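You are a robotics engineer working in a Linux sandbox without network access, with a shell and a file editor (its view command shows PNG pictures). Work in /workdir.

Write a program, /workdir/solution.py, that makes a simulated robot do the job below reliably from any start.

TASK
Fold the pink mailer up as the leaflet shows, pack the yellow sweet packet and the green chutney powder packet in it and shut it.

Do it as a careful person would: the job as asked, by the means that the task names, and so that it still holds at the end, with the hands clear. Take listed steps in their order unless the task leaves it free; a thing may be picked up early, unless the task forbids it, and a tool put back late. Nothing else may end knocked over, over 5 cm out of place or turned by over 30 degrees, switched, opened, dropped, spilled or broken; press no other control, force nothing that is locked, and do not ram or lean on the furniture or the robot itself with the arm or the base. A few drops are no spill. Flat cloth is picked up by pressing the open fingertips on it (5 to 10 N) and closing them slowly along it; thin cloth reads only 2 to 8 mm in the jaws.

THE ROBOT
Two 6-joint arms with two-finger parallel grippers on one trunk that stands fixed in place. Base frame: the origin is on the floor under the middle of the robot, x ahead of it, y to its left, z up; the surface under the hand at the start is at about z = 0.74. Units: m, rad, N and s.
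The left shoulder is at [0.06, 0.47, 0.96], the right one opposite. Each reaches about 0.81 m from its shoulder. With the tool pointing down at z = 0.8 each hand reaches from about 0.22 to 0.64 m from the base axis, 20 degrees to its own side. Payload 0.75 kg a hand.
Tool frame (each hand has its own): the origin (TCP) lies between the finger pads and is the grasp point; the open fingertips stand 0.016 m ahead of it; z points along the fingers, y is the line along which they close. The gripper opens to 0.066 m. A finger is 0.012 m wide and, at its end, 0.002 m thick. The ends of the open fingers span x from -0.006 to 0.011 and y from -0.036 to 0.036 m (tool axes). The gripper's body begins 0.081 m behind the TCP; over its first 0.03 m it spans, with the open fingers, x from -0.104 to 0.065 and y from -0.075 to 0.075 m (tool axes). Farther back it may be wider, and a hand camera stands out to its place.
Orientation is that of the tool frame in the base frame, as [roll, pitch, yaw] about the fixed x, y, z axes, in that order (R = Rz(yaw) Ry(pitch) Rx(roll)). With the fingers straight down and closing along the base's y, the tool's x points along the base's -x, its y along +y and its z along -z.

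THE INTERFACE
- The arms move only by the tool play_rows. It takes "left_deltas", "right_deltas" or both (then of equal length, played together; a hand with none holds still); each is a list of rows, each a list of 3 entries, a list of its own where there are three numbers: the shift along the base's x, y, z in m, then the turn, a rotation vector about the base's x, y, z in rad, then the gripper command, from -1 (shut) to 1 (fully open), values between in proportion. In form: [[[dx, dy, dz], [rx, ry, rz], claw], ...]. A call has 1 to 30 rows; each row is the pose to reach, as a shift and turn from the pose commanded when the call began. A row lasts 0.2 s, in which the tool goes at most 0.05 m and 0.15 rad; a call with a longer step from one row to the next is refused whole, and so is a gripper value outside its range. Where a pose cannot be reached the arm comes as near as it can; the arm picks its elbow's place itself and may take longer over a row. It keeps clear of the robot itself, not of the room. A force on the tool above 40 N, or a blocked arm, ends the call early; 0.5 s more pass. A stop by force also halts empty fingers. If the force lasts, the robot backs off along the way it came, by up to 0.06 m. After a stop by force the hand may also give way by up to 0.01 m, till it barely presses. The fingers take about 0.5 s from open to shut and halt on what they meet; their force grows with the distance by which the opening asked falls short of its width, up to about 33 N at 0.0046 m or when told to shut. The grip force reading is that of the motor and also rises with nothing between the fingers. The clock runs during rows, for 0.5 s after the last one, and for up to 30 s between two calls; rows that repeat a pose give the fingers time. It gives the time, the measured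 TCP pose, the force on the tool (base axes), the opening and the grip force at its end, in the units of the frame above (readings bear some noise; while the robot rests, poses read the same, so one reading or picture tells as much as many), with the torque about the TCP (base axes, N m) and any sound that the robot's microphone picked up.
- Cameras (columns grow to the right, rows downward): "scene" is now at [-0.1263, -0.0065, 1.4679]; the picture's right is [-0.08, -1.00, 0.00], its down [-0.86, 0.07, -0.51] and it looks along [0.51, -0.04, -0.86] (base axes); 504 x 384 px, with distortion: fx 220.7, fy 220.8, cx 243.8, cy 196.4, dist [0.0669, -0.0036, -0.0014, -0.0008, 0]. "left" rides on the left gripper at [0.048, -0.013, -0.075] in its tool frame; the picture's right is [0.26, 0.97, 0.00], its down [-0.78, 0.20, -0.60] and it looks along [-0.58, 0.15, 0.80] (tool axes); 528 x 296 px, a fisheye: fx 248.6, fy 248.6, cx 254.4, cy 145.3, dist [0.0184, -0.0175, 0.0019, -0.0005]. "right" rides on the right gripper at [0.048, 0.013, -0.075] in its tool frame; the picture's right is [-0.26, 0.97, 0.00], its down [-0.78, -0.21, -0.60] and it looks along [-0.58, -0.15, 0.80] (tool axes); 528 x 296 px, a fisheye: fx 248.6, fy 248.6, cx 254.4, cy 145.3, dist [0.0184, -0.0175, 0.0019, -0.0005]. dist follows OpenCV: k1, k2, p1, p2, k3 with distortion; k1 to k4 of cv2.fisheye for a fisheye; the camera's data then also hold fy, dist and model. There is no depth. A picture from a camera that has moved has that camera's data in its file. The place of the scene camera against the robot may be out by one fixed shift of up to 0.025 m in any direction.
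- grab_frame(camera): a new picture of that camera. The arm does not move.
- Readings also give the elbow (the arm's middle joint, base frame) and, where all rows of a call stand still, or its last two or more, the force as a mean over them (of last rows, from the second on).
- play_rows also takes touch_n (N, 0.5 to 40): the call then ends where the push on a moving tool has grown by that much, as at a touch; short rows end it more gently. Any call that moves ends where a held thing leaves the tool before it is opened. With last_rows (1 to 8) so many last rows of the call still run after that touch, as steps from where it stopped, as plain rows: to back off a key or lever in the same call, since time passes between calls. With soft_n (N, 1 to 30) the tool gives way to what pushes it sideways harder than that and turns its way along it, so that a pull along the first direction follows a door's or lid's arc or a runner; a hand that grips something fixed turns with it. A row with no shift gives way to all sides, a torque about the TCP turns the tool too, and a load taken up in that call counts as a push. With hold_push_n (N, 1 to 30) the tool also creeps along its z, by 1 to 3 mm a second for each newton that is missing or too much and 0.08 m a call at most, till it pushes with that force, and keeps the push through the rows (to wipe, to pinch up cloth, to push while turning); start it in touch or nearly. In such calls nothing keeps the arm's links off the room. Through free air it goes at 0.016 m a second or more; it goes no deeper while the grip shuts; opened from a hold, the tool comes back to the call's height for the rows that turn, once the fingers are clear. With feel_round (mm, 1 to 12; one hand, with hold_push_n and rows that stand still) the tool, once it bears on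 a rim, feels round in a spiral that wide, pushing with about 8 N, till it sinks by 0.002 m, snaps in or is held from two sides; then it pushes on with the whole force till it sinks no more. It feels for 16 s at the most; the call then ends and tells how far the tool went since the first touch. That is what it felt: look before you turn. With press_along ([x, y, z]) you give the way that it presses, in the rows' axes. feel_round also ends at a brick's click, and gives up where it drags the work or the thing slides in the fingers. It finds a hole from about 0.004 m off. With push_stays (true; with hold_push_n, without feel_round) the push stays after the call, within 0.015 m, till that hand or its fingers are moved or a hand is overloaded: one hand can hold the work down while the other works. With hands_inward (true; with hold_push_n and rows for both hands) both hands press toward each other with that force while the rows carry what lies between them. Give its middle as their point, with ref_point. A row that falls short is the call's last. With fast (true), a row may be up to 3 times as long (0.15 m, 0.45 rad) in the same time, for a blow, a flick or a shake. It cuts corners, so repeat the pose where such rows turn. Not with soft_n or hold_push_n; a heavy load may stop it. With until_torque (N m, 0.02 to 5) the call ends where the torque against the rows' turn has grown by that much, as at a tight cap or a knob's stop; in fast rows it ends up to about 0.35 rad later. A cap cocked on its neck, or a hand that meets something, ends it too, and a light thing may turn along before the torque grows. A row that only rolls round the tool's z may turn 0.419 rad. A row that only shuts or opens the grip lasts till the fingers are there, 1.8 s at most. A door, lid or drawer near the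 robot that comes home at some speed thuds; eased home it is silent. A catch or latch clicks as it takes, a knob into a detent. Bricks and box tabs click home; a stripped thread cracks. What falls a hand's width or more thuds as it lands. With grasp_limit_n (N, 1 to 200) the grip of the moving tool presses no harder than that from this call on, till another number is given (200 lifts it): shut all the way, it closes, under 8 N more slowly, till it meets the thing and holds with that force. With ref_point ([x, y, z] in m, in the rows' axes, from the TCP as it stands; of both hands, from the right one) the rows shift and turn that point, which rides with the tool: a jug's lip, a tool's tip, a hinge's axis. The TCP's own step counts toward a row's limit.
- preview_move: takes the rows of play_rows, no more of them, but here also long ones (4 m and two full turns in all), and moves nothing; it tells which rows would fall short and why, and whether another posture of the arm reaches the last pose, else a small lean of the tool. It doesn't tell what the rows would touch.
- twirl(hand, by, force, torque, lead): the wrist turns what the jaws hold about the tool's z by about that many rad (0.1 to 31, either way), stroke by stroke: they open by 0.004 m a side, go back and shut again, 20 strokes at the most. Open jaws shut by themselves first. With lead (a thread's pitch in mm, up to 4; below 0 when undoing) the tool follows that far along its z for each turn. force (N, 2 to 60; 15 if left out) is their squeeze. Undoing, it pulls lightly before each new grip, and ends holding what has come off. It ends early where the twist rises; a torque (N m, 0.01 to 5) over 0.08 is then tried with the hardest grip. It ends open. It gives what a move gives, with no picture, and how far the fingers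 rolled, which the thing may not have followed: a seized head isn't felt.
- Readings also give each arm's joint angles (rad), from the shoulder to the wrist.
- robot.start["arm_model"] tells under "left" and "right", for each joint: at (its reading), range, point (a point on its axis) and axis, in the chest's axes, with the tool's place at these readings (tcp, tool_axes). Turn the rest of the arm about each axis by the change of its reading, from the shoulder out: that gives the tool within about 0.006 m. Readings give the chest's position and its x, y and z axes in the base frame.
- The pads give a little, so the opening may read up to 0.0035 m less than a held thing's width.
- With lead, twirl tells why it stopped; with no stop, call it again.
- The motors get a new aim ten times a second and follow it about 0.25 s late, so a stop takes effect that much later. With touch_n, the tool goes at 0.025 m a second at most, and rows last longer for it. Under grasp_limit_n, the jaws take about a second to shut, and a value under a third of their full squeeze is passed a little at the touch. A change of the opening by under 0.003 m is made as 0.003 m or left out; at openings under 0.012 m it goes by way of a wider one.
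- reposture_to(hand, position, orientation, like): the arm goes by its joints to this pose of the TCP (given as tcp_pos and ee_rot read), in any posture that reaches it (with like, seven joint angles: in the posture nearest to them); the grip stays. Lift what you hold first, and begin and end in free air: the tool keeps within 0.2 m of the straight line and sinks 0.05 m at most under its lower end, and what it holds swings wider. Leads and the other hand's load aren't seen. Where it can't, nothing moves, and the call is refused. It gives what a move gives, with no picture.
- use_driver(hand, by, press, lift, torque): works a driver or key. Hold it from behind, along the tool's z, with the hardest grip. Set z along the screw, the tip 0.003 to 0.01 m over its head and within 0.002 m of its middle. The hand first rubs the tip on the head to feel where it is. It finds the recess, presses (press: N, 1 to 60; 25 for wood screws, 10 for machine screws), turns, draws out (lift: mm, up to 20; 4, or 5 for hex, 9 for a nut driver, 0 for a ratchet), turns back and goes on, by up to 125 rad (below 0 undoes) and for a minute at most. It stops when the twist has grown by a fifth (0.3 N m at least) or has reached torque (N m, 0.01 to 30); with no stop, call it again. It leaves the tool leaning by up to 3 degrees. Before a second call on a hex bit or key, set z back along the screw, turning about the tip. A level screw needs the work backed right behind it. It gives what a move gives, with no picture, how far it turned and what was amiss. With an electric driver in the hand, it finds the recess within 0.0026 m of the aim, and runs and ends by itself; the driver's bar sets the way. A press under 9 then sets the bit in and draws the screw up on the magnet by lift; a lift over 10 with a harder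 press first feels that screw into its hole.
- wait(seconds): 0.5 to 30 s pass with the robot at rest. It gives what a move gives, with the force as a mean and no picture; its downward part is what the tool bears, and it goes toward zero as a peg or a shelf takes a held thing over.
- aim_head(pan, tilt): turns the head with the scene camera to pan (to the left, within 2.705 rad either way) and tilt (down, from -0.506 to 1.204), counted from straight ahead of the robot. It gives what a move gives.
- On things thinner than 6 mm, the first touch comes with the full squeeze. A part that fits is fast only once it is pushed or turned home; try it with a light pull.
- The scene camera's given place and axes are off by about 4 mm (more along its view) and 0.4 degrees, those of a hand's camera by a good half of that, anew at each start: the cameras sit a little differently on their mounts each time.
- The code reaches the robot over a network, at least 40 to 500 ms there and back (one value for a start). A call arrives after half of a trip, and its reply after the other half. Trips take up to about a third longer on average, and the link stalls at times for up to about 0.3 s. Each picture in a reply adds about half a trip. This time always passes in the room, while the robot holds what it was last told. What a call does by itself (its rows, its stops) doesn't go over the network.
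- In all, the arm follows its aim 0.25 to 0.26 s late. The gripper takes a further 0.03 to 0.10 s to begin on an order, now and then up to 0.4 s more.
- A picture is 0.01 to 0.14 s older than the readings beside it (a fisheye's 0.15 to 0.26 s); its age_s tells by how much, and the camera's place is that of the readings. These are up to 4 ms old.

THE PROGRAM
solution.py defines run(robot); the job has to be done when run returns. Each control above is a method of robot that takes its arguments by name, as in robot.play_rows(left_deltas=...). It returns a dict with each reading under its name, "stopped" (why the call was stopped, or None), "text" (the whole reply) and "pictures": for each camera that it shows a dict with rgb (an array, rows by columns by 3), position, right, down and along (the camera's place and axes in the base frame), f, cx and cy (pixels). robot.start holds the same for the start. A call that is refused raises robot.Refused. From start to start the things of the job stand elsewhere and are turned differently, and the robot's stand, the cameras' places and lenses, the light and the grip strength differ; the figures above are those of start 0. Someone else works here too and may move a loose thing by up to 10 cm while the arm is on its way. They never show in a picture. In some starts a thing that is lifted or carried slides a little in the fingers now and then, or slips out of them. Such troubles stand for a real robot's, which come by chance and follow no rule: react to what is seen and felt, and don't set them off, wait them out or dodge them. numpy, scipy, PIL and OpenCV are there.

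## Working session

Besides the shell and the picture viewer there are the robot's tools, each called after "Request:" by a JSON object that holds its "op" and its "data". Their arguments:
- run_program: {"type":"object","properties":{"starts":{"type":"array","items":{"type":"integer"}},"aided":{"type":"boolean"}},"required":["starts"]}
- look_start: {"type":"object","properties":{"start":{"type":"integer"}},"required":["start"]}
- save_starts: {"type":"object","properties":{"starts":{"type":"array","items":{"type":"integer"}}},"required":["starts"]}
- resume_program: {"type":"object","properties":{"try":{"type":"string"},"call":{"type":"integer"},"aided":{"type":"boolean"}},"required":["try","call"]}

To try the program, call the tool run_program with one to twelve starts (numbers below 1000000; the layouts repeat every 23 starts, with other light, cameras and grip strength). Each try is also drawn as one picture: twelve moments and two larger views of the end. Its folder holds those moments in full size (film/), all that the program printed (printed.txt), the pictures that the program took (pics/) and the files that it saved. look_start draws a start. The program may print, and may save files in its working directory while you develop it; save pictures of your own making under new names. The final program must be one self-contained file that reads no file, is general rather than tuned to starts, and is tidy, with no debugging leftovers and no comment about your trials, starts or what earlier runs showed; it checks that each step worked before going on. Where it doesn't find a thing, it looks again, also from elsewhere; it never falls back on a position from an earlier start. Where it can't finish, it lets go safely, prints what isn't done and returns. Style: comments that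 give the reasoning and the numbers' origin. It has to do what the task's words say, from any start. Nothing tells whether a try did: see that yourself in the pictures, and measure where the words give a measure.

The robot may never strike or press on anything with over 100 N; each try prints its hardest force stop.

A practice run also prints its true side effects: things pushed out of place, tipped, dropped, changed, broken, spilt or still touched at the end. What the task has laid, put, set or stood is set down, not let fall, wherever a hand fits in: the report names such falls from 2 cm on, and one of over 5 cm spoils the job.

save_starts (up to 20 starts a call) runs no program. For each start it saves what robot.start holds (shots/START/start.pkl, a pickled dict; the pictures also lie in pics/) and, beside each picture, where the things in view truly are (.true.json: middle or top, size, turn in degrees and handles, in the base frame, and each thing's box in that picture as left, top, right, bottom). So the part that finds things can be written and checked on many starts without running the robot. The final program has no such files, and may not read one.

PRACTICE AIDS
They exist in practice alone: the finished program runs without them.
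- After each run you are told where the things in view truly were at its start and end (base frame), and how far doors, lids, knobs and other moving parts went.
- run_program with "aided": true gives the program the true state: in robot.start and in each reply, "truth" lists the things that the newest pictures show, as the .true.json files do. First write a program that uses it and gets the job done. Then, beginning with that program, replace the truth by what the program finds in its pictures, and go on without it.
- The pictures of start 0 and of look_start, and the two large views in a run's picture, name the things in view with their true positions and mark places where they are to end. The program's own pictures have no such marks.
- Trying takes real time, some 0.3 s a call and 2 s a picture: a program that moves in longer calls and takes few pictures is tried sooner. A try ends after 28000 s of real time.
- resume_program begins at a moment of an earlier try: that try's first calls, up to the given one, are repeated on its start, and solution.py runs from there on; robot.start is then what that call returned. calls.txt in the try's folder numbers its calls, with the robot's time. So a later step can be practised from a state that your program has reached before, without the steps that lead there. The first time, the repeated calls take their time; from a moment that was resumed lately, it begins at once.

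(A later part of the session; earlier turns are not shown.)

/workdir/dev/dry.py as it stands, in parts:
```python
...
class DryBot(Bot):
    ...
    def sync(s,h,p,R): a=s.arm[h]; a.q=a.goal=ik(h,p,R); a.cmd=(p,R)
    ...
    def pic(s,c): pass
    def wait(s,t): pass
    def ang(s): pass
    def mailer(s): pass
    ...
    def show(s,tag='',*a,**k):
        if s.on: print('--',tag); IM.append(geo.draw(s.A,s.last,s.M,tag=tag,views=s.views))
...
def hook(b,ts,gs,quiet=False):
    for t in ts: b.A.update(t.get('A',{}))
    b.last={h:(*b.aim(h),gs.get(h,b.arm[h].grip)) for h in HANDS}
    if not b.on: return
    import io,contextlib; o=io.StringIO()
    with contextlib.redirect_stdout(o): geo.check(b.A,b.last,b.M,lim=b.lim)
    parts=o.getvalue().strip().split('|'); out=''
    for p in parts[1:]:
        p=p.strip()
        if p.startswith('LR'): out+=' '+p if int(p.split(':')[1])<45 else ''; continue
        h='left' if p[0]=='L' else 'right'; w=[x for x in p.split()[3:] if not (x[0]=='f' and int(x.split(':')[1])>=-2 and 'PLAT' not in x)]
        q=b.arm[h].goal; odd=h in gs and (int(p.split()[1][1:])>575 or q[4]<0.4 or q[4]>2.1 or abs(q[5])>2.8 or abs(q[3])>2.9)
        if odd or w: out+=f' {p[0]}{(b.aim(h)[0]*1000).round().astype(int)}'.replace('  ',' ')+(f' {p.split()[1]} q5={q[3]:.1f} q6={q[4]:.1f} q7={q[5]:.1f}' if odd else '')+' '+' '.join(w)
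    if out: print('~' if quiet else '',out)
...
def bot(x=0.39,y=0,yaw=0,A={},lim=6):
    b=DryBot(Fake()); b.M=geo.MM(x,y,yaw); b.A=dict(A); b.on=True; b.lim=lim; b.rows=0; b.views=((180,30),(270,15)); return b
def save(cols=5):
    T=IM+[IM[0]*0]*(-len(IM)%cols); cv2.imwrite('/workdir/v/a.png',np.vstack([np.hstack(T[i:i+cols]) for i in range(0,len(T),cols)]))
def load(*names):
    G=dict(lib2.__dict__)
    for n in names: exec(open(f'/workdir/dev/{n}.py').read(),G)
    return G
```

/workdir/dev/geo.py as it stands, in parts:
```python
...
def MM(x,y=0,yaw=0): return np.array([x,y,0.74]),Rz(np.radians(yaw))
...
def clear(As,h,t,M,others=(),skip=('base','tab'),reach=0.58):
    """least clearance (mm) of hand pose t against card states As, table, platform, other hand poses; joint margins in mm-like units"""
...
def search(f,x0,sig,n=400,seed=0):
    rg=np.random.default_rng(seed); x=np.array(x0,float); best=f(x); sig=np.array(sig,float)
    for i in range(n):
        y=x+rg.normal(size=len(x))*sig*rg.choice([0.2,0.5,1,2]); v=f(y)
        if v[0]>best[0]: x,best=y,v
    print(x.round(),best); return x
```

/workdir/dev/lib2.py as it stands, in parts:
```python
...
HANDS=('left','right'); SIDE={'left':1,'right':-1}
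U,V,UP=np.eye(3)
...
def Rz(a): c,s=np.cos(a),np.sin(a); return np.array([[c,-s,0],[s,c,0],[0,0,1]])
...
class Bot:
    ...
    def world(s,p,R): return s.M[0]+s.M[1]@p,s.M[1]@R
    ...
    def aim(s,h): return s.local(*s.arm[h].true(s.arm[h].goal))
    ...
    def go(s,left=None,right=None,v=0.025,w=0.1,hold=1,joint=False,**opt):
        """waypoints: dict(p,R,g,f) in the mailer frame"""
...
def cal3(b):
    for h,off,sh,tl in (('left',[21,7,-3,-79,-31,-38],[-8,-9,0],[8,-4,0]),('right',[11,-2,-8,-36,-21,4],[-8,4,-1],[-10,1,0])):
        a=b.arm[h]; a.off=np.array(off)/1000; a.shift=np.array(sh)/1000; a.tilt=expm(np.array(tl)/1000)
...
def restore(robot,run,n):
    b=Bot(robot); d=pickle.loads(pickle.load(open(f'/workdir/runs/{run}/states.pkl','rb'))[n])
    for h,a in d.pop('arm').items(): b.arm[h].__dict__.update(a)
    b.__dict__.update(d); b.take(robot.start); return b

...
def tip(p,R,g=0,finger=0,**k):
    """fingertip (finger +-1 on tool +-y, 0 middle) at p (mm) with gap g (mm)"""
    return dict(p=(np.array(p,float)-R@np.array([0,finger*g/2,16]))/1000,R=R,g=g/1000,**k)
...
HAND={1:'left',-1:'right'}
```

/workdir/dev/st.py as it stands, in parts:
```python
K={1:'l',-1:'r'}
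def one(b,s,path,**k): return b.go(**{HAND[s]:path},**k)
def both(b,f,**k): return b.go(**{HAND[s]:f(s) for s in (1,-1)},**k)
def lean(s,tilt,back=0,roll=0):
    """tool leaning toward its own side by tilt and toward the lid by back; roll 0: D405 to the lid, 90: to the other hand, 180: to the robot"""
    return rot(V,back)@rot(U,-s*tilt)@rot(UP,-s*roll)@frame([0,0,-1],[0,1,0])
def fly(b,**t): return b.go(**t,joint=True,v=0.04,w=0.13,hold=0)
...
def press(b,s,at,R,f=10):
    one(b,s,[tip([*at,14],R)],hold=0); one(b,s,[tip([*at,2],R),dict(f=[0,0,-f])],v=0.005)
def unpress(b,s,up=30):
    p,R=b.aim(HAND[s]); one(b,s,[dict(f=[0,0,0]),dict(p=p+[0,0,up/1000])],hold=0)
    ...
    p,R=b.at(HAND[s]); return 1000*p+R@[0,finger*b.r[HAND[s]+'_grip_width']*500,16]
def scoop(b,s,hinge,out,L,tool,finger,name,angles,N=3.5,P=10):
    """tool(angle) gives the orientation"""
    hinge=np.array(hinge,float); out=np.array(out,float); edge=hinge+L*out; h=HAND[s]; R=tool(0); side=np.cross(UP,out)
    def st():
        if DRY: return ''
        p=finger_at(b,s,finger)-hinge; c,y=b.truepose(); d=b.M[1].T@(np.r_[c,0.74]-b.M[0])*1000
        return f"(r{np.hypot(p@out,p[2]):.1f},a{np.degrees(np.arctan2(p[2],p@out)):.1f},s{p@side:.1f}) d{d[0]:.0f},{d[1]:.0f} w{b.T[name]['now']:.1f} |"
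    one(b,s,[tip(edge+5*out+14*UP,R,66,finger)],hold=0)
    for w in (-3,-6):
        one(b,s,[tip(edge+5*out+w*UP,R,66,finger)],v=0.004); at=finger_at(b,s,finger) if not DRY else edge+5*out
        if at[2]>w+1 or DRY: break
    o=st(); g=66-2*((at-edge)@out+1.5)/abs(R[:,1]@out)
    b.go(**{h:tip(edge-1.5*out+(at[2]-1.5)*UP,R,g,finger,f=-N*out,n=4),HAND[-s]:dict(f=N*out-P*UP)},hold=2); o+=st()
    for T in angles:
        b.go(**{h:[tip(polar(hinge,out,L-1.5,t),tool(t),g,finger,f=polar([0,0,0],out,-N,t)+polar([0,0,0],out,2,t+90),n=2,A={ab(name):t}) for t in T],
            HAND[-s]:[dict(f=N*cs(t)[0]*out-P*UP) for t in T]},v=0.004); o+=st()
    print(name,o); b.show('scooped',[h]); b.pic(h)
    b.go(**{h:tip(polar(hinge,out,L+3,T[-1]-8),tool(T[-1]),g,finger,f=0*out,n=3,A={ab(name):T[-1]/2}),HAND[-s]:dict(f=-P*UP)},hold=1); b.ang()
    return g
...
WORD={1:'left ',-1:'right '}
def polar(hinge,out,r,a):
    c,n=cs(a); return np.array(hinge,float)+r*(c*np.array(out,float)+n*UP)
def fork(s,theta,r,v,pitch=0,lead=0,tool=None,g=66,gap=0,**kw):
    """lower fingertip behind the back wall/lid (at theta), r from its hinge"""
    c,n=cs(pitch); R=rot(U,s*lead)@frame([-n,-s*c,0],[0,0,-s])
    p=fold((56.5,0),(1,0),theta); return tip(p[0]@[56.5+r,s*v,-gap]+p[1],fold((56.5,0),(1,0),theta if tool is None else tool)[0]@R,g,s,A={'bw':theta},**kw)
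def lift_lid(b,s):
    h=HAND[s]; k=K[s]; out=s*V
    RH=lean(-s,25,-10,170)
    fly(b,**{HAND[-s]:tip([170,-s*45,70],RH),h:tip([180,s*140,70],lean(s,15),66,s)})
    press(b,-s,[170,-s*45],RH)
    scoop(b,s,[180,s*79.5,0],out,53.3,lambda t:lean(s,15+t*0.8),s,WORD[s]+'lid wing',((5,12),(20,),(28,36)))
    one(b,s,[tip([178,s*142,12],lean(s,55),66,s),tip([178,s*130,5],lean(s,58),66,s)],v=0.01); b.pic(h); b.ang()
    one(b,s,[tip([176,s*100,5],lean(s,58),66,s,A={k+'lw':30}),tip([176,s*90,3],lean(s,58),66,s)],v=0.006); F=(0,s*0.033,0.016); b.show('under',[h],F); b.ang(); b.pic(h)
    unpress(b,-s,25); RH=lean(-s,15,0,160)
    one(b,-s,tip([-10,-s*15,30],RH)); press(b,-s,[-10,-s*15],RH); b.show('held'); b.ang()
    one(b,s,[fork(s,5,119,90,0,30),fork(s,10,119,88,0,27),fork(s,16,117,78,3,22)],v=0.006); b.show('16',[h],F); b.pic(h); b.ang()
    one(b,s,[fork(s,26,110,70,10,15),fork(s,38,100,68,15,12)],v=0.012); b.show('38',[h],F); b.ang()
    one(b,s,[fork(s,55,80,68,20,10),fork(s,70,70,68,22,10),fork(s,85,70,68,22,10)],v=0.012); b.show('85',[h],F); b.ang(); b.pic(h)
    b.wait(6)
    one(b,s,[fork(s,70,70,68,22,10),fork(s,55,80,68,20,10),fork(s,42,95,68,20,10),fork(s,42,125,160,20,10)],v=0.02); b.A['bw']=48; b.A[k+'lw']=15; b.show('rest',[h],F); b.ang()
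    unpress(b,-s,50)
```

View /workdir/v/s.png

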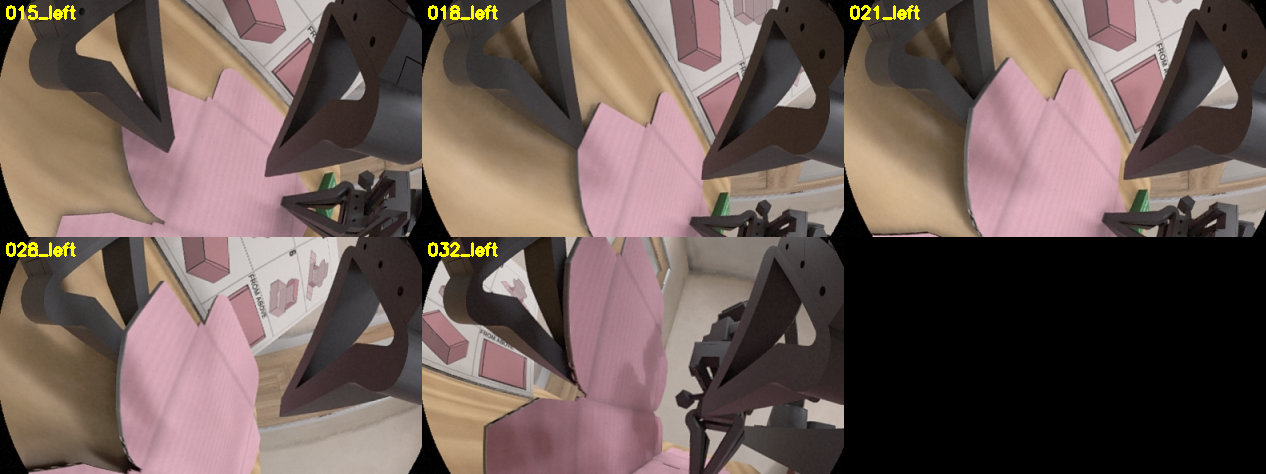

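```bash
cd /workdir
python3 - <<'E'
s=open('dev/st.py').read()
a=s.index('def lift_lid')
s=s[:a].replace("N=3.5,P=10","N=5,P=12").replace("f=10):","f=12):")+'''def lift_lid(b,s):
    h=HAND[s]; k=K[s]; out=s*V; F=(0,s*0.033,0.016)
    RH=lean(-s,25,-10,170)
    fly(b,**{HAND[-s]:tip([170,-s*45,70],RH),h:tip([180,s*140,70],lean(s,15),66,s)})
    press(b,-s,[170,-s*45],RH)
    scoop(b,s,[180,s*79.5,0],out,53.3,lambda t:lean(s,15),s,WORD[s]+'lid wing',((5,12),(20,),(27,),(34,)))
    RH=lean(-s,15,0,160)
    b.go(**{h:[tip([178,s*145,25],lean(s,35),66,s),tip([178,s*145,8],lean(s,61),66,s)],HAND[-s]:[dict(f=[0,0,0],p=b.aim(HAND[-s])[0]+[0,0,0.025]),tip([0,-s*15,30],RH)]},hold=0)
    press(b,-s,[0,-s*15],RH); b.show('held'); b.ang()
    one(b,s,[fork(s,0,121,140,0,29,gap=-2.5),fork(s,0,121,112,0,29,gap=-2.5)],v=0.008); b.show('under',[h],F); b.ang(); b.pic(h)
    one(b,s,[fork(s,8,121,105,0,24),fork(s,16,119,92,0,17),fork(s,24,114,75,5,12)],v=0.008); b.show('24',[h],F); b.pic(h); b.ang()
    one(b,s,[fork(s,36,104,62,12,10),fork(s,55,92,62,18,10)],v=0.012); b.show('55',[h],F); b.ang()
    one(b,s,[fork(s,72,88,66,22,10),fork(s,88,88,66,22,10)],v=0.012); b.show('88',[h],F); b.ang(); b.pic(h)
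    b.wait(4)
    one(b,s,[fork(s,70,88,66,22,10),fork(s,52,88,66,20,10),fork(s,36,100,68,18,10),fork(s,36,125,165,18,10)],v=0.02); b.A['bw']=45; b.A[k+'lw']=12; b.show('rest',[h],F); b.ang()
    unpress(b,-s,50)
def home(s,roll=90): return tip([-40,s*210,130],lean(s,15,0,roll))
def drag(b,x,y,yaw=0):
    R={s:lean(s,15,0,70) for s in (1,-1)}
    fly(b,**{HAND[s]:tip([0,s*125,60],R[s]) for s in (1,-1)})
    both(b,lambda s:tip([0,s*125,14],R[s]),hold=0)
    both(b,lambda s:[tip([0,s*125,2],R[s]),dict(f=[0,0,-4])],v=0.005); b.show('drag')
    b.M=np.array([x,y,0.74]),Rz(yaw)
    both(b,lambda s:tip([0,s*125,2],R[s]),v=0.01); b.show('dragged'); b.ang()
    for s in (1,-1): a=b.arm[HAND[s]]; a.goal=a.q.copy()
    both(b,lambda s:[dict(f=[0,0,0]),dict(p=b.aim(HAND[s])[0]+[0,0,0.04])])
def front_wall(b,s):
    h=HAND[s]; RH=lean(-s,35,0,165); v=s*45; H=[-56.5,v,0]; finger=-s
    tool=lambda t:lean(s,0,-8,90)
    fly(b,**{HAND[-s]:tip([22,-s*50,70],RH),h:tip([-124,v,70],tool(0),66,finger)})
    press(b,-s,[22,-s*50],RH)
    g=scoop(b,s,H,-U,62,tool,finger,'front wall',((5,12),(20,),(28,),(36,),(45,)))
    F=(0,finger*g/2000,0.016)
    one(b,s,[tip([-126,v,30],tool(0),50,finger),tip([-123,v,4],tool(0),50,finger)],hold=0)
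    b.show('again',[h],F); b.ang()
E
cat > dev/p2.py <<'E'
from dry import *
G=load('st'); b=bot(0.33); 
for s in (1,-1): b.sync(HAND[s],*b.world(np.array([0,s*0.16,0.2]),G['lean'](s,10)))
G['lift_lid'](b,1); G['drag'](b,0.385,0); G['front_wall'](b,1); save(6)
E
cd dev; python3 p2.py; cd ..; cat > dev/e8.py <<'E'
def run(robot):
    b=Bot(robot); cal3(b); b.mailer()
    for s in (1,-1): b.sync(HAND[s],*b.world(np.array([0,s*0.16,0.2]),lean(s,10)))
    lift_lid(b,1)
    if b.T['back wall']['now']<20: return
    b.mailer(); drag(b,0.39,0); b.pic('scene'); b.ang(); b.mailer(); b.show('dragged'); front_wall(b,1)
E
```

```text
  L[180 110 21] f+/tab:-3
left lid wing 
-- scooped
-- under
-- held
-- 16
-- 38
  LR f-/rail:32
  LR f-/rail:24
  LR f-/rail:26
-- 85
  LR f-/rail:24
  LR f-/rail:32
-- rest  File "<stdin>", line 3
    s=s[:a].replace("N=3.5,P=10","N=5,P=12").replace("f=10):","f=12):")+'''def lift_lid(b,s):
                                                                        ^
SyntaxError: unterminated triple-quoted string literal (detected at line 37)
Traceback (most recent call last):
  File "/workdir/dev/p2.py", line 4, in <module>
    G['lift_lid'](b,1); G['drag'](b,0.385,0); G['front_wall'](b,1); save(6)
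                        ~^^^^^^^^
KeyError: 'drag'
```

```bash
cd /workdir; python3 - <<'E'
s=open('dev/st.py').read()
a=s.index('def lift_lid')
open('dev/st.py','w').write(s[:a].replace("N=3.5,P=10","N=5,P=12").replace("f=10):","f=12):"))
E
cat > dev/s1.py <<'E'
def lift_lid(b,s):
    h=HAND[s]; k=K[s]; out=s*V; F=(0,s*0.033,0.016)
    RH=lean(-s,25,-10,170)
    fly(b,**{HAND[-s]:tip([170,-s*45,70],RH),h:tip([180,s*140,70],lean(s,15),66,s)})
    press(b,-s,[170,-s*45],RH)
    scoop(b,s,[180,s*79.5,0],out,53.3,lambda t:lean(s,15),s,WORD[s]+'lid wing',((5,12),(20,),(27,),(34,)))
    RH=lean(-s,15,0,160)
    b.go(**{h:[tip([178,s*145,25],lean(s,35),66,s),tip([178,s*145,8],lean(s,61),66,s)],HAND[-s]:[dict(f=[0,0,0],p=b.aim(HAND[-s])[0]+[0,0,0.025]),tip([0,-s*15,30],RH)]},hold=0)
    press(b,-s,[0,-s*15],RH); b.show('held'); b.ang()
    one(b,s,[fork(s,0,121,140,0,29,gap=-1.2),fork(s,0,121,112,0,29,gap=-1.2)],v=0.008); b.show('under',[h],F); b.ang(); b.pic(h)
    one(b,s,[fork(s,8,121,105,0,24),fork(s,16,119,92,0,17),fork(s,24,114,75,5,12)],v=0.008); b.show('24',[h],F); b.pic(h); b.ang()
    one(b,s,[fork(s,36,104,62,12,10),fork(s,55,92,62,18,10)],v=0.012); b.show('55',[h],F); b.ang()
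    one(b,s,[fork(s,72,88,66,22,10),fork(s,88,88,66,22,10)],v=0.012); b.show('88',[h],F); b.ang(); b.pic(h)
    b.wait(4)
    one(b,s,[fork(s,70,88,66,22,10),fork(s,52,88,66,20,10),fork(s,36,100,68,18,10),fork(s,36,125,165,18,10)],v=0.02); b.A['bw']=45; b.A[k+'lw']=12; b.show('rest',[h],F); b.ang()
    unpress(b,-s,50)
def home(s,roll=90): return tip([-40,s*210,130],lean(s,15,0,roll))
def drag(b,x,y,yaw=0):
    R={s:lean(s,15,0,70) for s in (1,-1)}
    fly(b,**{HAND[s]:tip([0,s*125,60],R[s]) for s in (1,-1)})
    both(b,lambda s:tip([0,s*125,14],R[s]),hold=0)
    both(b,lambda s:[tip([0,s*125,2],R[s]),dict(f=[0,0,-4])],v=0.005); b.show('drag')
    b.M=np.array([x,y,0.74]),Rz(yaw)
    both(b,lambda s:tip([0,s*125,2],R[s]),v=0.01); b.show('dragged'); b.ang()
    for s in (1,-1): a=b.arm[HAND[s]]; a.goal=a.q.copy()
    both(b,lambda s:[dict(f=[0,0,0]),dict(p=b.aim(HAND[s])[0]+[0,0,0.04])])
E
cat > dev/s2.py <<'E'
def front_wall(b,s):
    h=HAND[s]; RH=lean(-s,35,0,165); v=s*45; H=[-56.5,v,0]; finger=-s
    tool=lambda t:lean(s,0,-8,90)
    fly(b,**{HAND[-s]:tip([22,-s*50,70],RH),h:tip([-124,v,70],tool(0),66,finger)})
    press(b,-s,[22,-s*50],RH)
    g=scoop(b,s,H,-U,62,tool,finger,'front wall',((5,12),(20,),(28,),(36,),(45,)))
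    F=(0,finger*g/2000,0.016)
    one(b,s,[tip([-126,v,30],tool(0),50,finger),tip([-123,v,4],tool(0),50,finger)],hold=0)
    b.show('again',[h],F); b.ang()
E
cat > dev/p2.py <<'E'
from dry import *
G=load('st','s1','s2'); b=bot(0.33); 
for s in (1,-1): b.sync(HAND[s],*b.world(np.array([0,s*0.16,0.2]),G['lean'](s,10)))
G['lift_lid'](b,1); G['drag'](b,0.385,0); G['front_wall'](b,1); save(6)
E
cd dev; python3 p2.py; python3 -c "
from dry import *
G=load('st'); print(G['lean'](1,0,0,90).round(2))"
```

```text
  L[180 110 21] f+/tab:-3
  L[180 110 27] f+/llw:-3
left lid wing 
-- scooped
-- held
-- under
-- 24
  LR f-/rail:27
-- 55
  LR f-/rail:19
  R[ 0 -19 18] cam/l:-1 cam/rlw:3 LR f-/rail:18
-- 88
  LR f-/rail:20
  LR f-/rail:31
-- rest
-- drag
-- dragged
~  LR d405/d405:36
~  LR d405/d405:14
~  LR d405/d405:8
  LR d405/d405:12
  R[ 22 -59 27] d457 q5=0.9 q6=0.6 q7=-2.9  LR d405/d405:31
  R[ 22 -59 15] d458 q5=1.0 q6=0.6 q7=-3.0  LR d405/d405:35
  R[ 22 -59 15] d458 q5=1.0 q6=0.6 q7=-3.0  LR d405/d405:35
  LR d405/d405:15
  L[-93 45 17] f-/tab:-3 LR d405/d405:11
  R[ 22 -59 15] d458 q5=1.0 q6=0.6 q7=-3.0  LR d405/d405:11
  R[ 22 -59 15] d458 q5=1.0 q6=0.6 q7=-3.0  LR d405/d405:12
  R[ 22 -59 15] d458 q5=1.0 q6=0.6 q7=-3.0  LR d405/d405:14
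  R[ 22 -59 15] d458 q5=1.0 q6=0.6 q7=-3.0  LR d405/d405:17
  R[ 22 -59 15] d458 q5=1.0 q6=0.6 q7=-3.0  LR d405/d405:19
  R[ 22 -59 15] d458 q5=1.0 q6=0.6 q7=-3.0  LR d405/d405:22
  R[ 22 -59 15] d458 q5=1.0 q6=0.6 q7=-3.0  LR d405/d405:24
front wall 
-- scooped
  R[ 22 -59 15] d458 q5=1.0 q6=0.6 q7=-3.0  LR d405/d405:23
  LR d405/d405:20
  L[-100  45  23] rail/PLAT:17 LR d405/d405:15
-- again
[[-0.  1.  0.]
 [ 1.  0.  0.]
 [ 0.  0. -1.]]
```

```bash
cd /workdir; sed -i 's/tip(\[0,-s\*15,30\],RH)/tip([-15,-s*20,30],RH)/; s/press(b,-s,\[0,-s\*15\],RH)/press(b,-s,[-15,-s*20],RH)/' dev/s1.py
cat > dev/s2.py <<'E'
def front_wall(b,s):
    h=HAND[s]; RH=lean(-s,35,0,135); v=s*48; H=[-56.5,v,0]; finger=s
    tool=lambda t:lean(s,0,-8,-90)
    fly(b,**{HAND[-s]:tip([22,-s*50,70],RH),h:tip([-124,v,70],tool(0),66,finger)})
    press(b,-s,[22,-s*50],RH)
    g=scoop(b,s,H,-U,62,tool,finger,'front wall',((5,12),(20,),(28,),(36,),(45,)))
    F=(0,finger*g/2000,0.016)
    one(b,s,[tip([-126,v,30],tool(0),50,finger),tip([-123,v,4],tool(0),50,finger)],hold=0)
    b.show('again',[h],F); b.ang()
E
cd dev; python3 p2.py | tail -32
```

```text
-- under
-- 24
  LR f-/rail:37
-- 55
  LR f-/rail:26
  LR f-/rail:21
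-- 88
  LR f-/rail:27
  LR f-/rail:42
-- rest
-- drag
-- dragged
~  LR rail/d405:36
  LR cam/d405:37
  LR cam/d405:35
  R[ 22 -59 15] f+/base:-3 LR cam/d405:33
  R[ 22 -59 15] f+/base:-3 LR cam/d405:33
  R[ 22 -59 15] f+/base:-3 LR cam/d405:37
  L[-93 48 17] d469 q5=-0.2 q6=0.8 q7=2.8 f+/tab:-3 R[ 22 -59 15] f+/base:-3 LR cam/d405:37
  L[-93 48 18] d469 q5=-0.2 q6=0.8 q7=2.8  R[ 22 -59 15] f+/base:-3 LR cam/d405:37
  L[-93 48 25] d469 q5=-0.2 q6=0.8 q7=2.8  R[ 22 -59 15] f+/base:-3 LR cam/d405:37
  R[ 22 -59 15] f+/base:-3 LR cam/d405:36
  LR cam/d405:35
  LR cam/d405:32
  R[ 22 -59 15] f+/base:-3 LR cam/d405:30
  R[ 22 -59 15] f+/base:-3 LR cam/d405:27
front wall 
-- scooped
  LR cam/d405:32
  L[-103  48  49] d465 q5=-0.2 q6=0.9 q7=2.8  LR cam/d405:40
  L[-100  48  23] d466 q5=-0.2 q6=0.8 q7=2.8 rail/PLAT:17 LR cam/d405:40
-- again
```

```bash
cd /workdir; ./mk lib2 st s1 s2 e8
```

```text
(no output)
```

Request:
{"op": "run_program", "data": {"starts": [3], "aided": true}}

```text
start 3: the program ran to its end; ended at 83 s after 48 calls; force stops 0; side effects: sweet box is still touched; picture: runs/025_start3/film.png
truly, at the start (base frame, m): pink mailer middle [0.334, -0.015, 0.741], turned -90.0 degrees; yellow sweet packet middle [0.421, 0.314, 0.751], turned 158.0 degrees; pink mailer inside top [0.338, -0.015, 0.743], turned -90.0 degrees; green chutney powder packet middle [0.551, -0.204, 0.749], turned -39.0 degrees; pink mailer left wall top middle [0.334, 0.143, 0.741], turned to 0.0 degrees (shut 90.0, open 0.0); pink mailer left inner wall middle [0.334, 0.177, 0.741], turned to 0.0 degrees (shut 90.0, open 0.0); pink mailer left back ear middle [0.421, 0.098, 0.741], turned to 0.0 degrees (shut 90.0, open 0.0); pink mailer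 left outer wall middle [0.334, 0.108, 0.741], turned to -0.0 degrees (shut 90.0, open 0.0); pink mailer left lid wing middle [0.509, 0.088, 0.741], turned to 0.0 degrees (shut 90.0, open 0.0); pink mailer left front ear middle [0.248, 0.098, 0.741], turned to -0.0 degrees (shut 90.0, open 0.0); pink mailer back wall middle [0.423, -0.015, 0.741], turned to -0.0 degrees (shut 90.0, open 0.0); pink mailer lid middle [0.509, -0.015, 0.741], turned to -0.0 degrees (shut 90.0, open 0.0); pink mailer front wall middle [0.247, -0.015, 0.741], turned to 0.0 degrees (shut 90.0, open 0.0); pink mailer tuck flap middle [0.592, -0.015, 0.741], turned to -0.0 degrees (shut 90.0, open 0.0); pink mailer right back ear middle [0.421, -0.127, 0.741], turned to 0.0 degrees (shut 90.0, open 0.0); pink mailer right outer wall middle [0.334, -0.137, 0.741], turned to -0.0 degrees (shut 90.0, open 0.0)
truly, at the end (base frame, m): pink mailer middle [0.388, 0.004, 0.741], turned -96.0 degrees; yellow sweet packet middle [0.421, 0.314, 0.751], turned 158.0 degrees; pink mailer inside top [0.392, 0.004, 0.743], turned -96.0 degrees; pink mailer front wall middle [0.301, 0.013, 0.742], turned to 0.0 degrees (shut 90.0, open 0.0); pink mailer right outer wall middle [0.376, -0.118, 0.742], turned to 0.0 degrees (shut 90.0, open 0.0); pink mailer right back ear middle [0.457, -0.116, 0.76], turned to 0.0 degrees (shut 90.0, open 0.0); pink mailer back wall middle [0.47, -0.004, 0.76], turned to 36.8 degrees (shut 90.0, open 0.0); pink mailer left front ear middle [0.313, 0.125, 0.742], turned to 0.0 degrees (shut 90.0, open 0.0); pink mailer right wall top middle [0.373, -0.153, 0.742], turned to 0.3 degrees (shut 90.0, open 0.0); pink mailer right front ear middle [0.291, -0.099, 0.742], turned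 to 0.0 degrees (shut 90.0, open 0.0); pink mailer right inner wall middle [0.369, -0.187, 0.742], turned to -0.0 degrees (shut 90.0, open 0.0); pink mailer right lid wing middle [0.529, -0.113, 0.812], turned to 0.0 degrees (shut 90.0, open 0.0); pink mailer left outer wall middle [0.401, 0.126, 0.742], turned to 0.0 degrees (shut 90.0, open 0.0); pink mailer lid middle [0.539, -0.011, 0.812], turned to -0.1 degrees (shut 90.0, open 0.0); pink mailer left wall top middle [0.404, 0.161, 0.742], turned to 0.2 degrees (shut 90.0, open 0.0); pink mailer left back ear middle [0.48, 0.108, 0.76], turned to 0.0 degrees (shut 90.0, open 0.0)
truly, parts that move: pink mailer left wall top turns from 90 (shut) to 0 (open) degrees: 0 at the start, 0 to 0.2 on the way, 0.2 at the end; pink mailer left inner wall turns from 90 (shut) to 0 (open) degrees: 0 at the start, 0 to 0 on the way, 0 at the end; pink mailer left back ear turns from 90 (shut) to 0 (open) degrees: 0 at the start, 0 to 0 on the way, 0 at the end; pink mailer left outer wall turns from 90 (shut) to 0 (open) degrees: -0 at the start, -0 to -0 on the way, 0 at the end; pink mailer left lid wing turns from 90 (shut) to 0 (open) degrees: 0 at the start, 0 to 26.1 on the way, 10 at the end; pink mailer left front ear turns from 90 (shut) to 0 (open) degrees: -0 at the start, -0 to -0 on the way, 0 at the end; pink mailer back wall turns from 90 (shut) to 0 (open) degrees: -0 at the start, -0 to 81.7 on the way, 36.8 at the end; pink mailer lid turns from 90 (shut) to 0 (open) degrees: -0 at the start, -0.1 to 7.9 on the way, -0.1 at the end
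left lid wing (r58.7,a-0.7,s2.1) d1,1 w0.0 |(r52.9,a-0.9,s1.9) d1,1 w-0.0 |(r52.9,a3.5,s1.9) d1,1 w4.5 |(r52.8,a10.6,s2.1) d1,1 w11.4 |(r52.7,a19.0,s1.6) d1,1 w19.8 |(r52.4,a25.9,s1.2) d1,1 w26.1 |
[12] scooped L [178.6 100.6 29.5] e[-1.4 3.2 -6.2] f[ 0 10 0] g54
     M [ 0.335 -0.014] d(1,1,0.0)  llw=8
[17] held L [177.1 129.2 36.1] e[-0.9 0.2 -0.8] f[2 0 1] g66 R [-16.4 -21. 1.9] e[-1.5 -1.1 -0.1] f[-1 -2 15] g0
     M [ 0.332 -0.015] d(-2,0,-0.6)  llw=8
[18] under L [180. 112.9 1.6] e[2.4 0.9 0.4] f[-4 3 2] g66
     M [ 0.332 -0.015] d(-2,0,-0.6)  llw=10
[20] 24 L [171. 87.6 42.5] e[ 9.8 12.6 -4. ] f[-1 4 0] g66
     M [ 0.332 -0.015] d(-2,0,-1.1)  bw=15 llw=18 l=8
[22] 55 L [122. 71.8 76.2] e[11.6 9.9 0.3] f[ 6 0 -2] g66
     M [ 0.332 -0.015] d(-2,0,-1.1)  bw=48 llw=12 l=7
[23] 88 L [69.5 70.8 91.6] e[8.6 4.9 2.4] f[ 5 0 -1] g66
     M [ 0.332 -0.015] d(-2,0,-1.1)  bw=82 llw=11 l=6
[26] rest L [159.9 166. 70.9] e[ 1.4 1. -2.9] f[ 5 -1 -2] g66
     M [ 0.332 -0.015] d(-2,0,-1.1)  bw=40 llw=10 l=1
[30] drag L [ -0. 124.8 3.2] e[-0.1 -0.2 1.1] f[-2 4 13] g0 R [ 0.2 -126.5 3.6] e[ 0.2 -1.6 1.6] f[-3 -4 17] g0
[31] dragged L [ -6.2 120. 3.4] e[-6.2 -5. 1.4] f[-5 3 10] g0 R [ -4. -122.8 3.6] e[-4. 2.2 1.6] f[-7 -5 13] g0
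     M [ 0.38  -0.002] d(-10,-2,0.0)  bw=37 llw=10? l=1?
     M [ 0.38  -0.002] d(-10,-2,0.0)  bw=37? llw=10 l=1?
[33] dragged L [ 3.7 121.7 41.1] e[-0.1 -0.3 -2.4] f[ 0 0 -2] g0 R [ 6.7 -121.1 41.7] e[ 0.6 -0.3 -1.9] f[ 0 -1 -3] g0
front wall (r65.9,a-2.0,s-0.0) d1,2 w0.0 |(r52.4,a-1.5,s-0.5) d7,4 w0.0 |(r37.5,a19.7,s-7.5) d9,6 w0.0 |(r38.7,a31.4,s-7.8) d9,6 w0.0 |(r40.5,a42.5,s-10.0) d9,6 w0.0 |(r42.9,a52.9,s-9.9) d8,6 w0.0 |(r44.5,a62.1,s-10.1) d8,6 w0.0 |
[45] scooped L [-50.2 59.2 43.3] e[21.8 11.2 -3.3] f[-1 0 -3] g55
     M [0.388 0.004] d(8,6,-5.7)  bw=37 llw=10?
[48] again L [-125.5 47. 3.6] e[-0. -0.9 -0.1] f[0 1 1] g50
     M [0.388 0.004] d(8,6,-5.7)  bw=37 llw=10?
```

```bash
cd /workdir
sed -i 's/N=5,P=12/N=4.5,P=20/; s/f=12):/f=20):/' dev/st.py
cat > dev/s2.py <<'E'
def front_wall(b,s):
    h=HAND[s]; RH=lean(-s,38,8,130); v=s*32; H=np.array([-56.5,v,1.3]); finger=s
    tool=lambda t:lean(s,0,-8,-90)
    fly(b,**{HAND[-s]:tip([32,-s*12,70],RH),h:tip([-124,v,70],tool(0),66,finger)})
    press(b,-s,[32,-s*12],RH)
    g=scoop(b,s,H*[1,1,0],-U,62,tool,finger,'front wall',((5,12),(20,28),(36,44),(52,60)))
    def at(t,side,g,r=62,deep=0,**k): return tip(polar(H,-U,r,t)+polar([0,0,0],-U,1.3,t-90)-deep*UP,lean(s,side,-8,-90),g,finger,A={'fw':t},**k)
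    one(b,s,[tip([-122,v,40],tool(0),50,finger),tip([-120,v,14],tool(0),50,finger)],hold=0); b.show('again',[h],(0,finger*0.025,0.016)); b.ang()
    one(b,s,[at(28,0,50,60,12),at(45,5,46,60,12),at(60,12,40,60,12),at(75,20,34,60,11)],v=0.008); b.show('75',[h],(0,finger*0.017,0.016)); b.ang()
    one(b,s,[at(90,25,28,51),at(105,28,24,51),at(120,28,22,51)],v=0.008); b.show('120',[h],(0,finger*0.011,0.016)); b.ang()
    one(b,s,[at(130,28,22,51),at(138,28,22,51,f=[1.2,0,-1.3])],v=0.005); b.show('138',[h],(0,finger*0.011,0.016)); b.ang(); b.pic(h)
    b.wait(11); b.ang()
    one(b,s,[at(120,28,22,51,f=[0,0,0]),at(100,28,28,51),at(80,25,40,53),at(72,22,46,56)|dict(A={'fw':82}),at(72,22,46,56,-40)|dict(A={})],v=0.012); b.show('front done'); b.ang()
    unpress(b,-s,75)
def back_wall(b,s):
    h=HAND[s]; F=(0,s*0.02,0.016); RH=lean(-s,35,0,70)
    fly(b,**{HAND[-s]:tip([10,-s*160,90],RH),h:tip([-30,s*190,110],lean(s,30,0,0),66)})
    fly(b,**{HAND[-s]:tip([10,-s*146,40],RH),h:fork(s,28,110,175,18,10,g=50)|dict(A={})})
    press(b,-s,[10,-s*146],RH)
    one(b,s,[fork(s,28,88,66,18,10,g=50)|dict(A={}),fork(s,45,86,66,20,10,g=50),fork(s,65,85,66,22,10,g=45),fork(s,90,85,66,22,10,g=40)],v=0.012); b.show('90',[h],F); b.ang()
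    for T in ((105,120),(130,),(138,)):
        one(b,s,[fork(s,t,85,66,22,10,105,g=40,**(dict(f=polar([0,0,0],U,1.8,t+90)))) for t in T],v=0.006); b.show(f'{T[-1]}',HANDS,F); b.ang()
    b.pic(h); b.wait(11); b.ang()
    one(b,s,[fork(s,t,85,66,22,10,min(t,105),g=50,f=[0,0,0]) for t in (120,100,80,72)]+[fork(s,72,100,165,22,10,g=50)],v=0.015); b.A['bw']=82; b.pic(h); b.show('back wall done'); b.ang()
    unpress(b,-s,50)
E
cat > dev/p2.py <<'E'
from dry import *
G=load('st','s1','s2'); b=bot(0.385,A={'bw':42,'llw':10}); 
for s in (1,-1): b.sync(HAND[s],*b.world(np.array([0,s*0.125,0.056]),G['lean'](s,15,0,70)))
G['front_wall'](b,1); G['back_wall'](b,1); save(6)
E
cd dev; sed -i "s/if not (x\[0\]=='f' and int(x.split(':')\[1\])>=-2/if not (x[0]=='f' and int(x.split(':')[1])>=-3/; s/int(p.split(':')\[1\])<45/int(p.split(':')[1])<25/; s/abs(q\[5\])>2.8/abs(q[5])>2.9/" dry.py; python3 p2.py
```

```text
~  LR rail/d405:17
  LR rail/d405:23
  LR rail/d405:21
  LR rail/d405:18
  LR cam/d405:16
  LR cam/d405:11
front wall 
-- scooped
  LR cam/d405:18
-- again
  LR cam/d405:24
  LR cam/d405:24
-- 75
  R[ 34 -22 15] rail/rfe:4 LR cam/d405:18
-- 120
  R[ 34 -22 15] rail/rfe:4 LR cam/d405:21
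  R[ 34 -22 15] rail/rfe:6 LR cam/d405:21
-- 138
  R[ 34 -22 15] rail/rfe:4 LR cam/d405:18
-- front done
  R[ 10 -155  15] d405/rlw:-0
-- 90
  !reach left 0 [ 0.6324  0.6606  2.0508  2.3162  0.926  -3.0845]
  L[13 77 84] d363 q5=2.3 q6=0.9 q7=-3.1 
  !reach left 1 [0.6683 0.6645 2.1091 2.3885 0.96   3.1319]
  L[-8 77 76] d349 q5=2.4 q6=1.0 q7=3.1 
-- 120
  !reach left 0 [0.6913 0.6805 2.1381 2.4345 0.9883 3.0886]
  L[-20 77 67] d342 q5=2.4 q6=1.0 q7=3.1 f-/lfe:-9
-- 130
  !reach left 0 [0.7084 0.7008 2.1547 2.4684 1.0134 3.056 ]
  L[-29 77 59] d338 q5=2.5 q6=1.0 q7=3.1 f-/fw:-7 f-/lfe:-9
-- 138
  !reach left 0 [0.6791 0.6648 2.1203 2.406  0.9658 3.119 ]
  L[-13 76 74] d346 q5=2.4 q6=1.0 q7=3.1 f-/lfe:-5
  L[15 76 86] d369 q5=2.2 q6=0.9 q7=-2.9  R[ 10 -155  15] d405/rlw:4
-- back wall done
  R[ 10 -155  15] d405/rlw:6
```

```bash
cd /workdir/dev; cat > p3.py <<'E'
from dry import *
from geo import clear,search,MM
G=load('st','s1','s2'); lean=G['lean']; polar=G['polar']; M=MM(0.385); s=1
As=[{'bw':b,'llw':10,'fw':t} for t in (0,60,100,120,139) for b in (36,50)]
H=np.array([-56.5,32,1.3])
def at(t,side,g,r=62,deep=0,**k): return tip(polar(H,-U,r,t)+polar([0,0,0],-U,1.3,t-90)-deep*UP,lean(s,side,-8,-90),g,1,**k)
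O=[('left',t) for t in (at(0,0,55),at(30,0,55),at(60,0,55),at(90,25,28,51),at(138,28,22,51))]
def f(x): return clear(As,'right',tip([x[0],-15,2.6],lean(-1,*x[1:])),M,O,skip=('base','tab')) if x[0]<45 else (-99,'')
search(f,[32,38,8,70],[5,5,5,20],120)
search(f,[32,38,8,-90],[5,5,5,20],120)
E
time python3 p3.py
```

```text
[27. 26.  4. 80.] (np.float64(4.475748855657216), 'rail/OTHER')
[  23.   37.    3. -160.] (np.float64(6.611298620574942), 'rail/OTHER')
real	0m14.648s
user	0m28.723s
sys	0m0.105s
```

```bash
cd /workdir/dev; python3 - <<'E'
s=open('s2.py').read()
s=s.replace("RH=lean(-s,38,8,130); v=s*32","RH=lean(-s,37,3,-150); v=s*38").replace("[32,-s*12","[25,-s*18")
a=s.index('def back_wall')
s=s[:a]+'''def back_wall(b,s):
    h=HAND[s]; F=(0,s*0.027,0.016); RH=lean(-s,45,-10,70)
    fly(b,**{HAND[-s]:tip([0,-s*160,90],RH),h:tip([-30,s*190,110],lean(s,30,0,0),66)})
    fly(b,**{HAND[-s]:tip([0,-s*125,40],RH),h:fork(s,28,110,175,18,10,g=54)|dict(A={})})
    press(b,-s,[-12,-s*125],RH)
    one(b,s,[fork(s,28,88,66,18,10,g=54)|dict(A={}),fork(s,45,76,68,20,8,g=54),fork(s,65,60,70,24,4,g=54),fork(s,90,56,72,25,0,g=54)],v=0.012); b.show('90',[h],F); b.ang()
    for T in ((105,120),(130,),(138,)):
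        one(b,s,[fork(s,t,56,72,25,0,95,g=54,**(dict(f=polar([0,0,0],U,2,t+90)))) for t in T],v=0.006); b.show(f'{T[-1]}',HANDS,F); b.ang()
    b.pic(h); b.wait(11); b.ang()
    one(b,s,[fork(s,t,56,72,25,0,min(t,95),g=54,f=[0,0,0]) for t in (120,100,80,70)]+[fork(s,70,90,165,25,0,g=54)|dict(A={'bw':82})],v=0.015); b.pic(h); b.show('back wall done'); b.ang()
    unpress(b,-s,50)
'''
open('s2.py','w').write(s)
E
python3 p2.py
```

```text
  LR cam/rail:21
front wall 
-- scooped
-- again
-- 75
  R[ 26 -27 15] d405/rfe:6
  L[-35 45 67] d425 q5=0.5 q6=0.4 q7=2.0 
-- 120
-- 138
  L[-37 45 68] d423 q5=0.5 q6=0.4 q7=2.0 
-- front done
-- 90
-- 120
-- 130
  L[-12 86 44] f-/llw:-4
-- 138
-- back wall done
```

```bash
cd /workdir; sed -n 30,36p runs/025_start3/calls.txt | cut -c1-150; cat > dev/r.py <<'E'
def run(robot):
    b=restore(robot,'025_start3',33); front_wall(b,1); b.pic('scene'); b.mailer(); b.show('front'); back_wall(b,1)
E
./mk lib2 st s1 s2 r
```

```text
30 54.7 s play_rows
31 56.9 s play_rows
32 58.2 s play_rows
33 58.3 s grab_frame
34 64.3 s play_rows
35 65.5 s play_rows
36 67.4 s play_rows
```

Request:
{"op": "resume_program", "data": {"try": "025_start3", "call": 33, "aided": true}}

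```text
start 3: the program ran to its end; ended at 151 s after 36 calls; force stops 0; side effects: none; picture: runs/026_start3/film.png
truly, at the start (base frame, m): pink mailer middle [0.334, -0.015, 0.741], turned -90.0 degrees; yellow sweet packet middle [0.421, 0.314, 0.751], turned 158.0 degrees; pink mailer inside top [0.338, -0.015, 0.743], turned -90.0 degrees; green chutney powder packet middle [0.551, -0.204, 0.749], turned -39.0 degrees; pink mailer left wall top middle [0.334, 0.143, 0.741], turned to 0.0 degrees (shut 90.0, open 0.0); pink mailer left inner wall middle [0.334, 0.177, 0.741], turned to 0.0 degrees (shut 90.0, open 0.0); pink mailer left back ear middle [0.421, 0.098, 0.741], turned to 0.0 degrees (shut 90.0, open 0.0); pink mailer left outer wall middle [0.334, 0.108, 0.741], turned to -0.0 degrees (shut 90.0, open 0.0); pink mailer left lid wing middle [0.509, 0.088, 0.741], turned to 0.0 degrees (shut 90.0, open 0.0); pink mailer left front ear middle [0.248, 0.098, 0.741], turned to -0.0 degrees (shut 90.0, open 0.0); pink mailer back wall middle [0.423, -0.015, 0.741], turned to -0.0 degrees (shut 90.0, open 0.0); pink mailer lid middle [0.509, -0.015, 0.741], turned to -0.0 degrees (shut 90.0, open 0.0); pink mailer front wall middle [0.247, -0.015, 0.741], turned to 0.0 degrees (shut 90.0, open 0.0); pink mailer tuck flap middle [0.592, -0.015, 0.741], turned to -0.0 degrees (shut 90.0, open 0.0); pink mailer right back ear middle [0.421, -0.127, 0.741], turned to 0.0 degrees (shut 90.0, open 0.0); pink mailer right outer wall middle [0.334, -0.137, 0.741], turned to -0.0 degrees (shut 90.0, open 0.0)
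truly, at the end (base frame, m): pink mailer middle [0.381, 0.0, 0.742], turned -91.0 degrees; yellow sweet packet middle [0.421, 0.314, 0.751], turned 158.0 degrees; pink mailer inside top [0.385, 0.0, 0.743], turned -91.0 degrees; green chutney powder packet middle [0.551, -0.204, 0.749], turned -39.0 degrees; pink mailer right outer wall middle [0.379, -0.122, 0.742], turned to -0.0 degrees (shut 90.0, open 0.0); pink mailer right wall top middle [0.378, -0.157, 0.742], turned to 0.4 degrees (shut 90.0, open 0.0); pink mailer left lid wing middle [0.461, 0.102, 0.858], turned to 6.7 degrees (shut 90.0, open 0.0); pink mailer right inner wall middle [0.378, -0.191, 0.742], turned to 0.0 degrees (shut 90.0, open 0.0); pink mailer right back ear middle [0.442, -0.113, 0.771], turned to -1.1 degrees (shut 90.0, open 0.0); pink mailer left back ear middle [0.446, 0.112, 0.771], turned to -1.1 degrees (shut 90.0, open 0.0); pink mailer right front ear middle [0.293, -0.11, 0.742], turned to 0.2 degrees (shut 90.0, open 0.0); pink mailer right lid wing middle [0.459, -0.104, 0.857], turned to 0.0 degrees (shut 90.0, open 0.0); pink mailer left inner wall middle [0.385, 0.192, 0.742], turned to -0.0 degrees (shut 90.0, open 0.0); pink mailer left wall top middle [0.384, 0.158, 0.742], turned to 0.1 degrees (shut 90.0, open 0.0); pink mailer left outer wall middle [0.384, 0.123, 0.742], turned to 0.0 degrees (shut 90.0, open 0.0); pink mailer back wall middle [0.444, -0.001, 0.773], turned to 78.8 degrees (shut 90.0, open 0.0)
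truly, parts that move: pink mailer left wall top turns from 90 (shut) to 0 (open) degrees: 0 at the start, 0 to 0.2 on the way, 0.1 at the end; pink mailer left inner wall turns from 90 (shut) to 0 (open) degrees: 0 at the start, 0 to 0 on the way, -0 at the end; pink mailer left back ear turns from 90 (shut) to 0 (open) degrees: 0 at the start, -3.3 to 0 on the way, -1.1 at the end; pink mailer left outer wall turns from 90 (shut) to 0 (open) degrees: -0 at the start, -0 to -0 on the way, 0 at the end; pink mailer left lid wing turns from 90 (shut) to 0 (open) degrees: 0 at the start, 0 to 26.1 on the way, 6.7 at the end; pink mailer left front ear turns from 90 (shut) to 0 (open) degrees: -0 at the start, -0 to -0 on the way, 0 at the end; pink mailer back wall turns from 90 (shut) to 0 (open) degrees: -0 at the start, -0 to 136.3 on the way, 78.8 at the end; pink mailer lid turns from 90 (shut) to 0 (open) degrees: -0 at the start, -0.8 to 7.9 on the way, -0.8 at the end
front wall (r67.5,a-2.2,s-1.2) d0,0 w0.0 |(r60.7,a-2.1,s0.9) d1,0 w-0.0 |(r59.7,a5.9,s-1.6) d1,2 w7.7 |(r39.7,a44.2,s-9.3) d2,2 w0.2 |(r45.5,a59.9,s-9.6) d2,2 w0.2 |(r51.3,a75.7,s-9.1) d2,2 w0.2 |
[44] scooped L [-43.6 48. 53.5] e[17.3 10. -2.6] f[-1 2 -1] g52
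     M [0.382 0.   ] d(2,2,-1.7)  bw=37 llw=10?
[47] again L [-121.2 39.8 12.5] e[-1.2 1.9 -1.5] f[0 1 1] g52
     M [0.382 0.   ] d(2,2,-1.7)  bw=37 llw=10?
[48] 75 L [-72.2 38.4 46.2] e[ 1.1 0.5 -1.7] f[ 2 -4 -1] g34
     M [0.382 0.   ] d(2,2,-1.1)  bw=37 llw=10?
[49] 120 L [-32. 37.1 47.1] e[ 0.2 -0.8 1. ] f[-2 2 2] g24
     M [0.382 0.   ] d(2,2,-1.1)  bw=37 llw=10?
[50] 138 L [-14. 41.3 35.5] e[ 5.4 3.3 -0.9] f[-2 2 1] g24
     M [0.382 0.   ] d(2,2,-1.1)  bw=37 llw=10?
     M [0.382 0.   ] d(2,2,-1.1)  bw=37 llw=10?
[53] front done L [-51.4 38.4 97.2] e[ 0.9 0.5 -0.2] f[ 0 0 -2] g46 R [ 25.2 -16.3 1.9] e[-0.1 1.4 -0.3] f[-1 -3 23] g0
     M [0.382 0.   ] d(2,2,-1.1)  bw=37 llw=10?
[55] front L [-54.1 35.4 97.2] e[ 0.9 0.5 -0.2] f[ 1 1 -3] g46 R [ 21.9 -19. 74.3] e[-1.8 0.2 -3. ] f[ 0 1 -3] g0
[61] 90 L [63.8 75.1 60.1] e[5.9 3.1 2.8] f[ 6 -2 -2] g55
     M [0.382 0.   ] d(0,0,0.0)  bw=85 llw=10
[62] 120 L [34.3 73.8 53.3] e[4.6 1.9 2.8] f[5 1 0] g55 R [ -29.5 -115.7 9.5] e[8.6 2.7 5.5] f[-1 0 28] g0
     M [0.382 0.   ] d(0,0,0.0)  bw=117 llw=10
[63] 130 L [23.8 73.4 45.6] e[2.3 1.4 0.5] f[3 1 2] g55 R [ -29.5 -115.7 9.5] e[8.6 2.7 5.5] f[-1 -1 28] g0
     M [0.382 0.   ] d(0,0,0.0)  bw=133 llw=10
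[64] 138 L [21.5 73.2 43.1] e[5.7 1.2 3.4] f[3 1 5] g54 R [ -29.5 -115.7 9.5] e[8.6 2.7 5.5] f[ 0 0 28] g0
     M [0.382 0.   ] d(0,0,0.0)  bw=136 llw=6 rbe=-2
     M [0.382 0.   ] d(0,0,0.0)  bw=136? lbe=-3 llw=5 l=-1 rbe=-3
[68] back wall done L [ 62.3 164.7 92.1] e[-0.8 -0.3 -2.6] f[ 4 -1 -1] g54 R [ -3.3 -122.6 8.2] e[8.7 2.4 6.1] f[-1 0 28] g0
     M [0.381 0.   ] d(-1,-0,0.0)  bw=79 lbe=-1 llw=7 l=-1? rbe=-1
```

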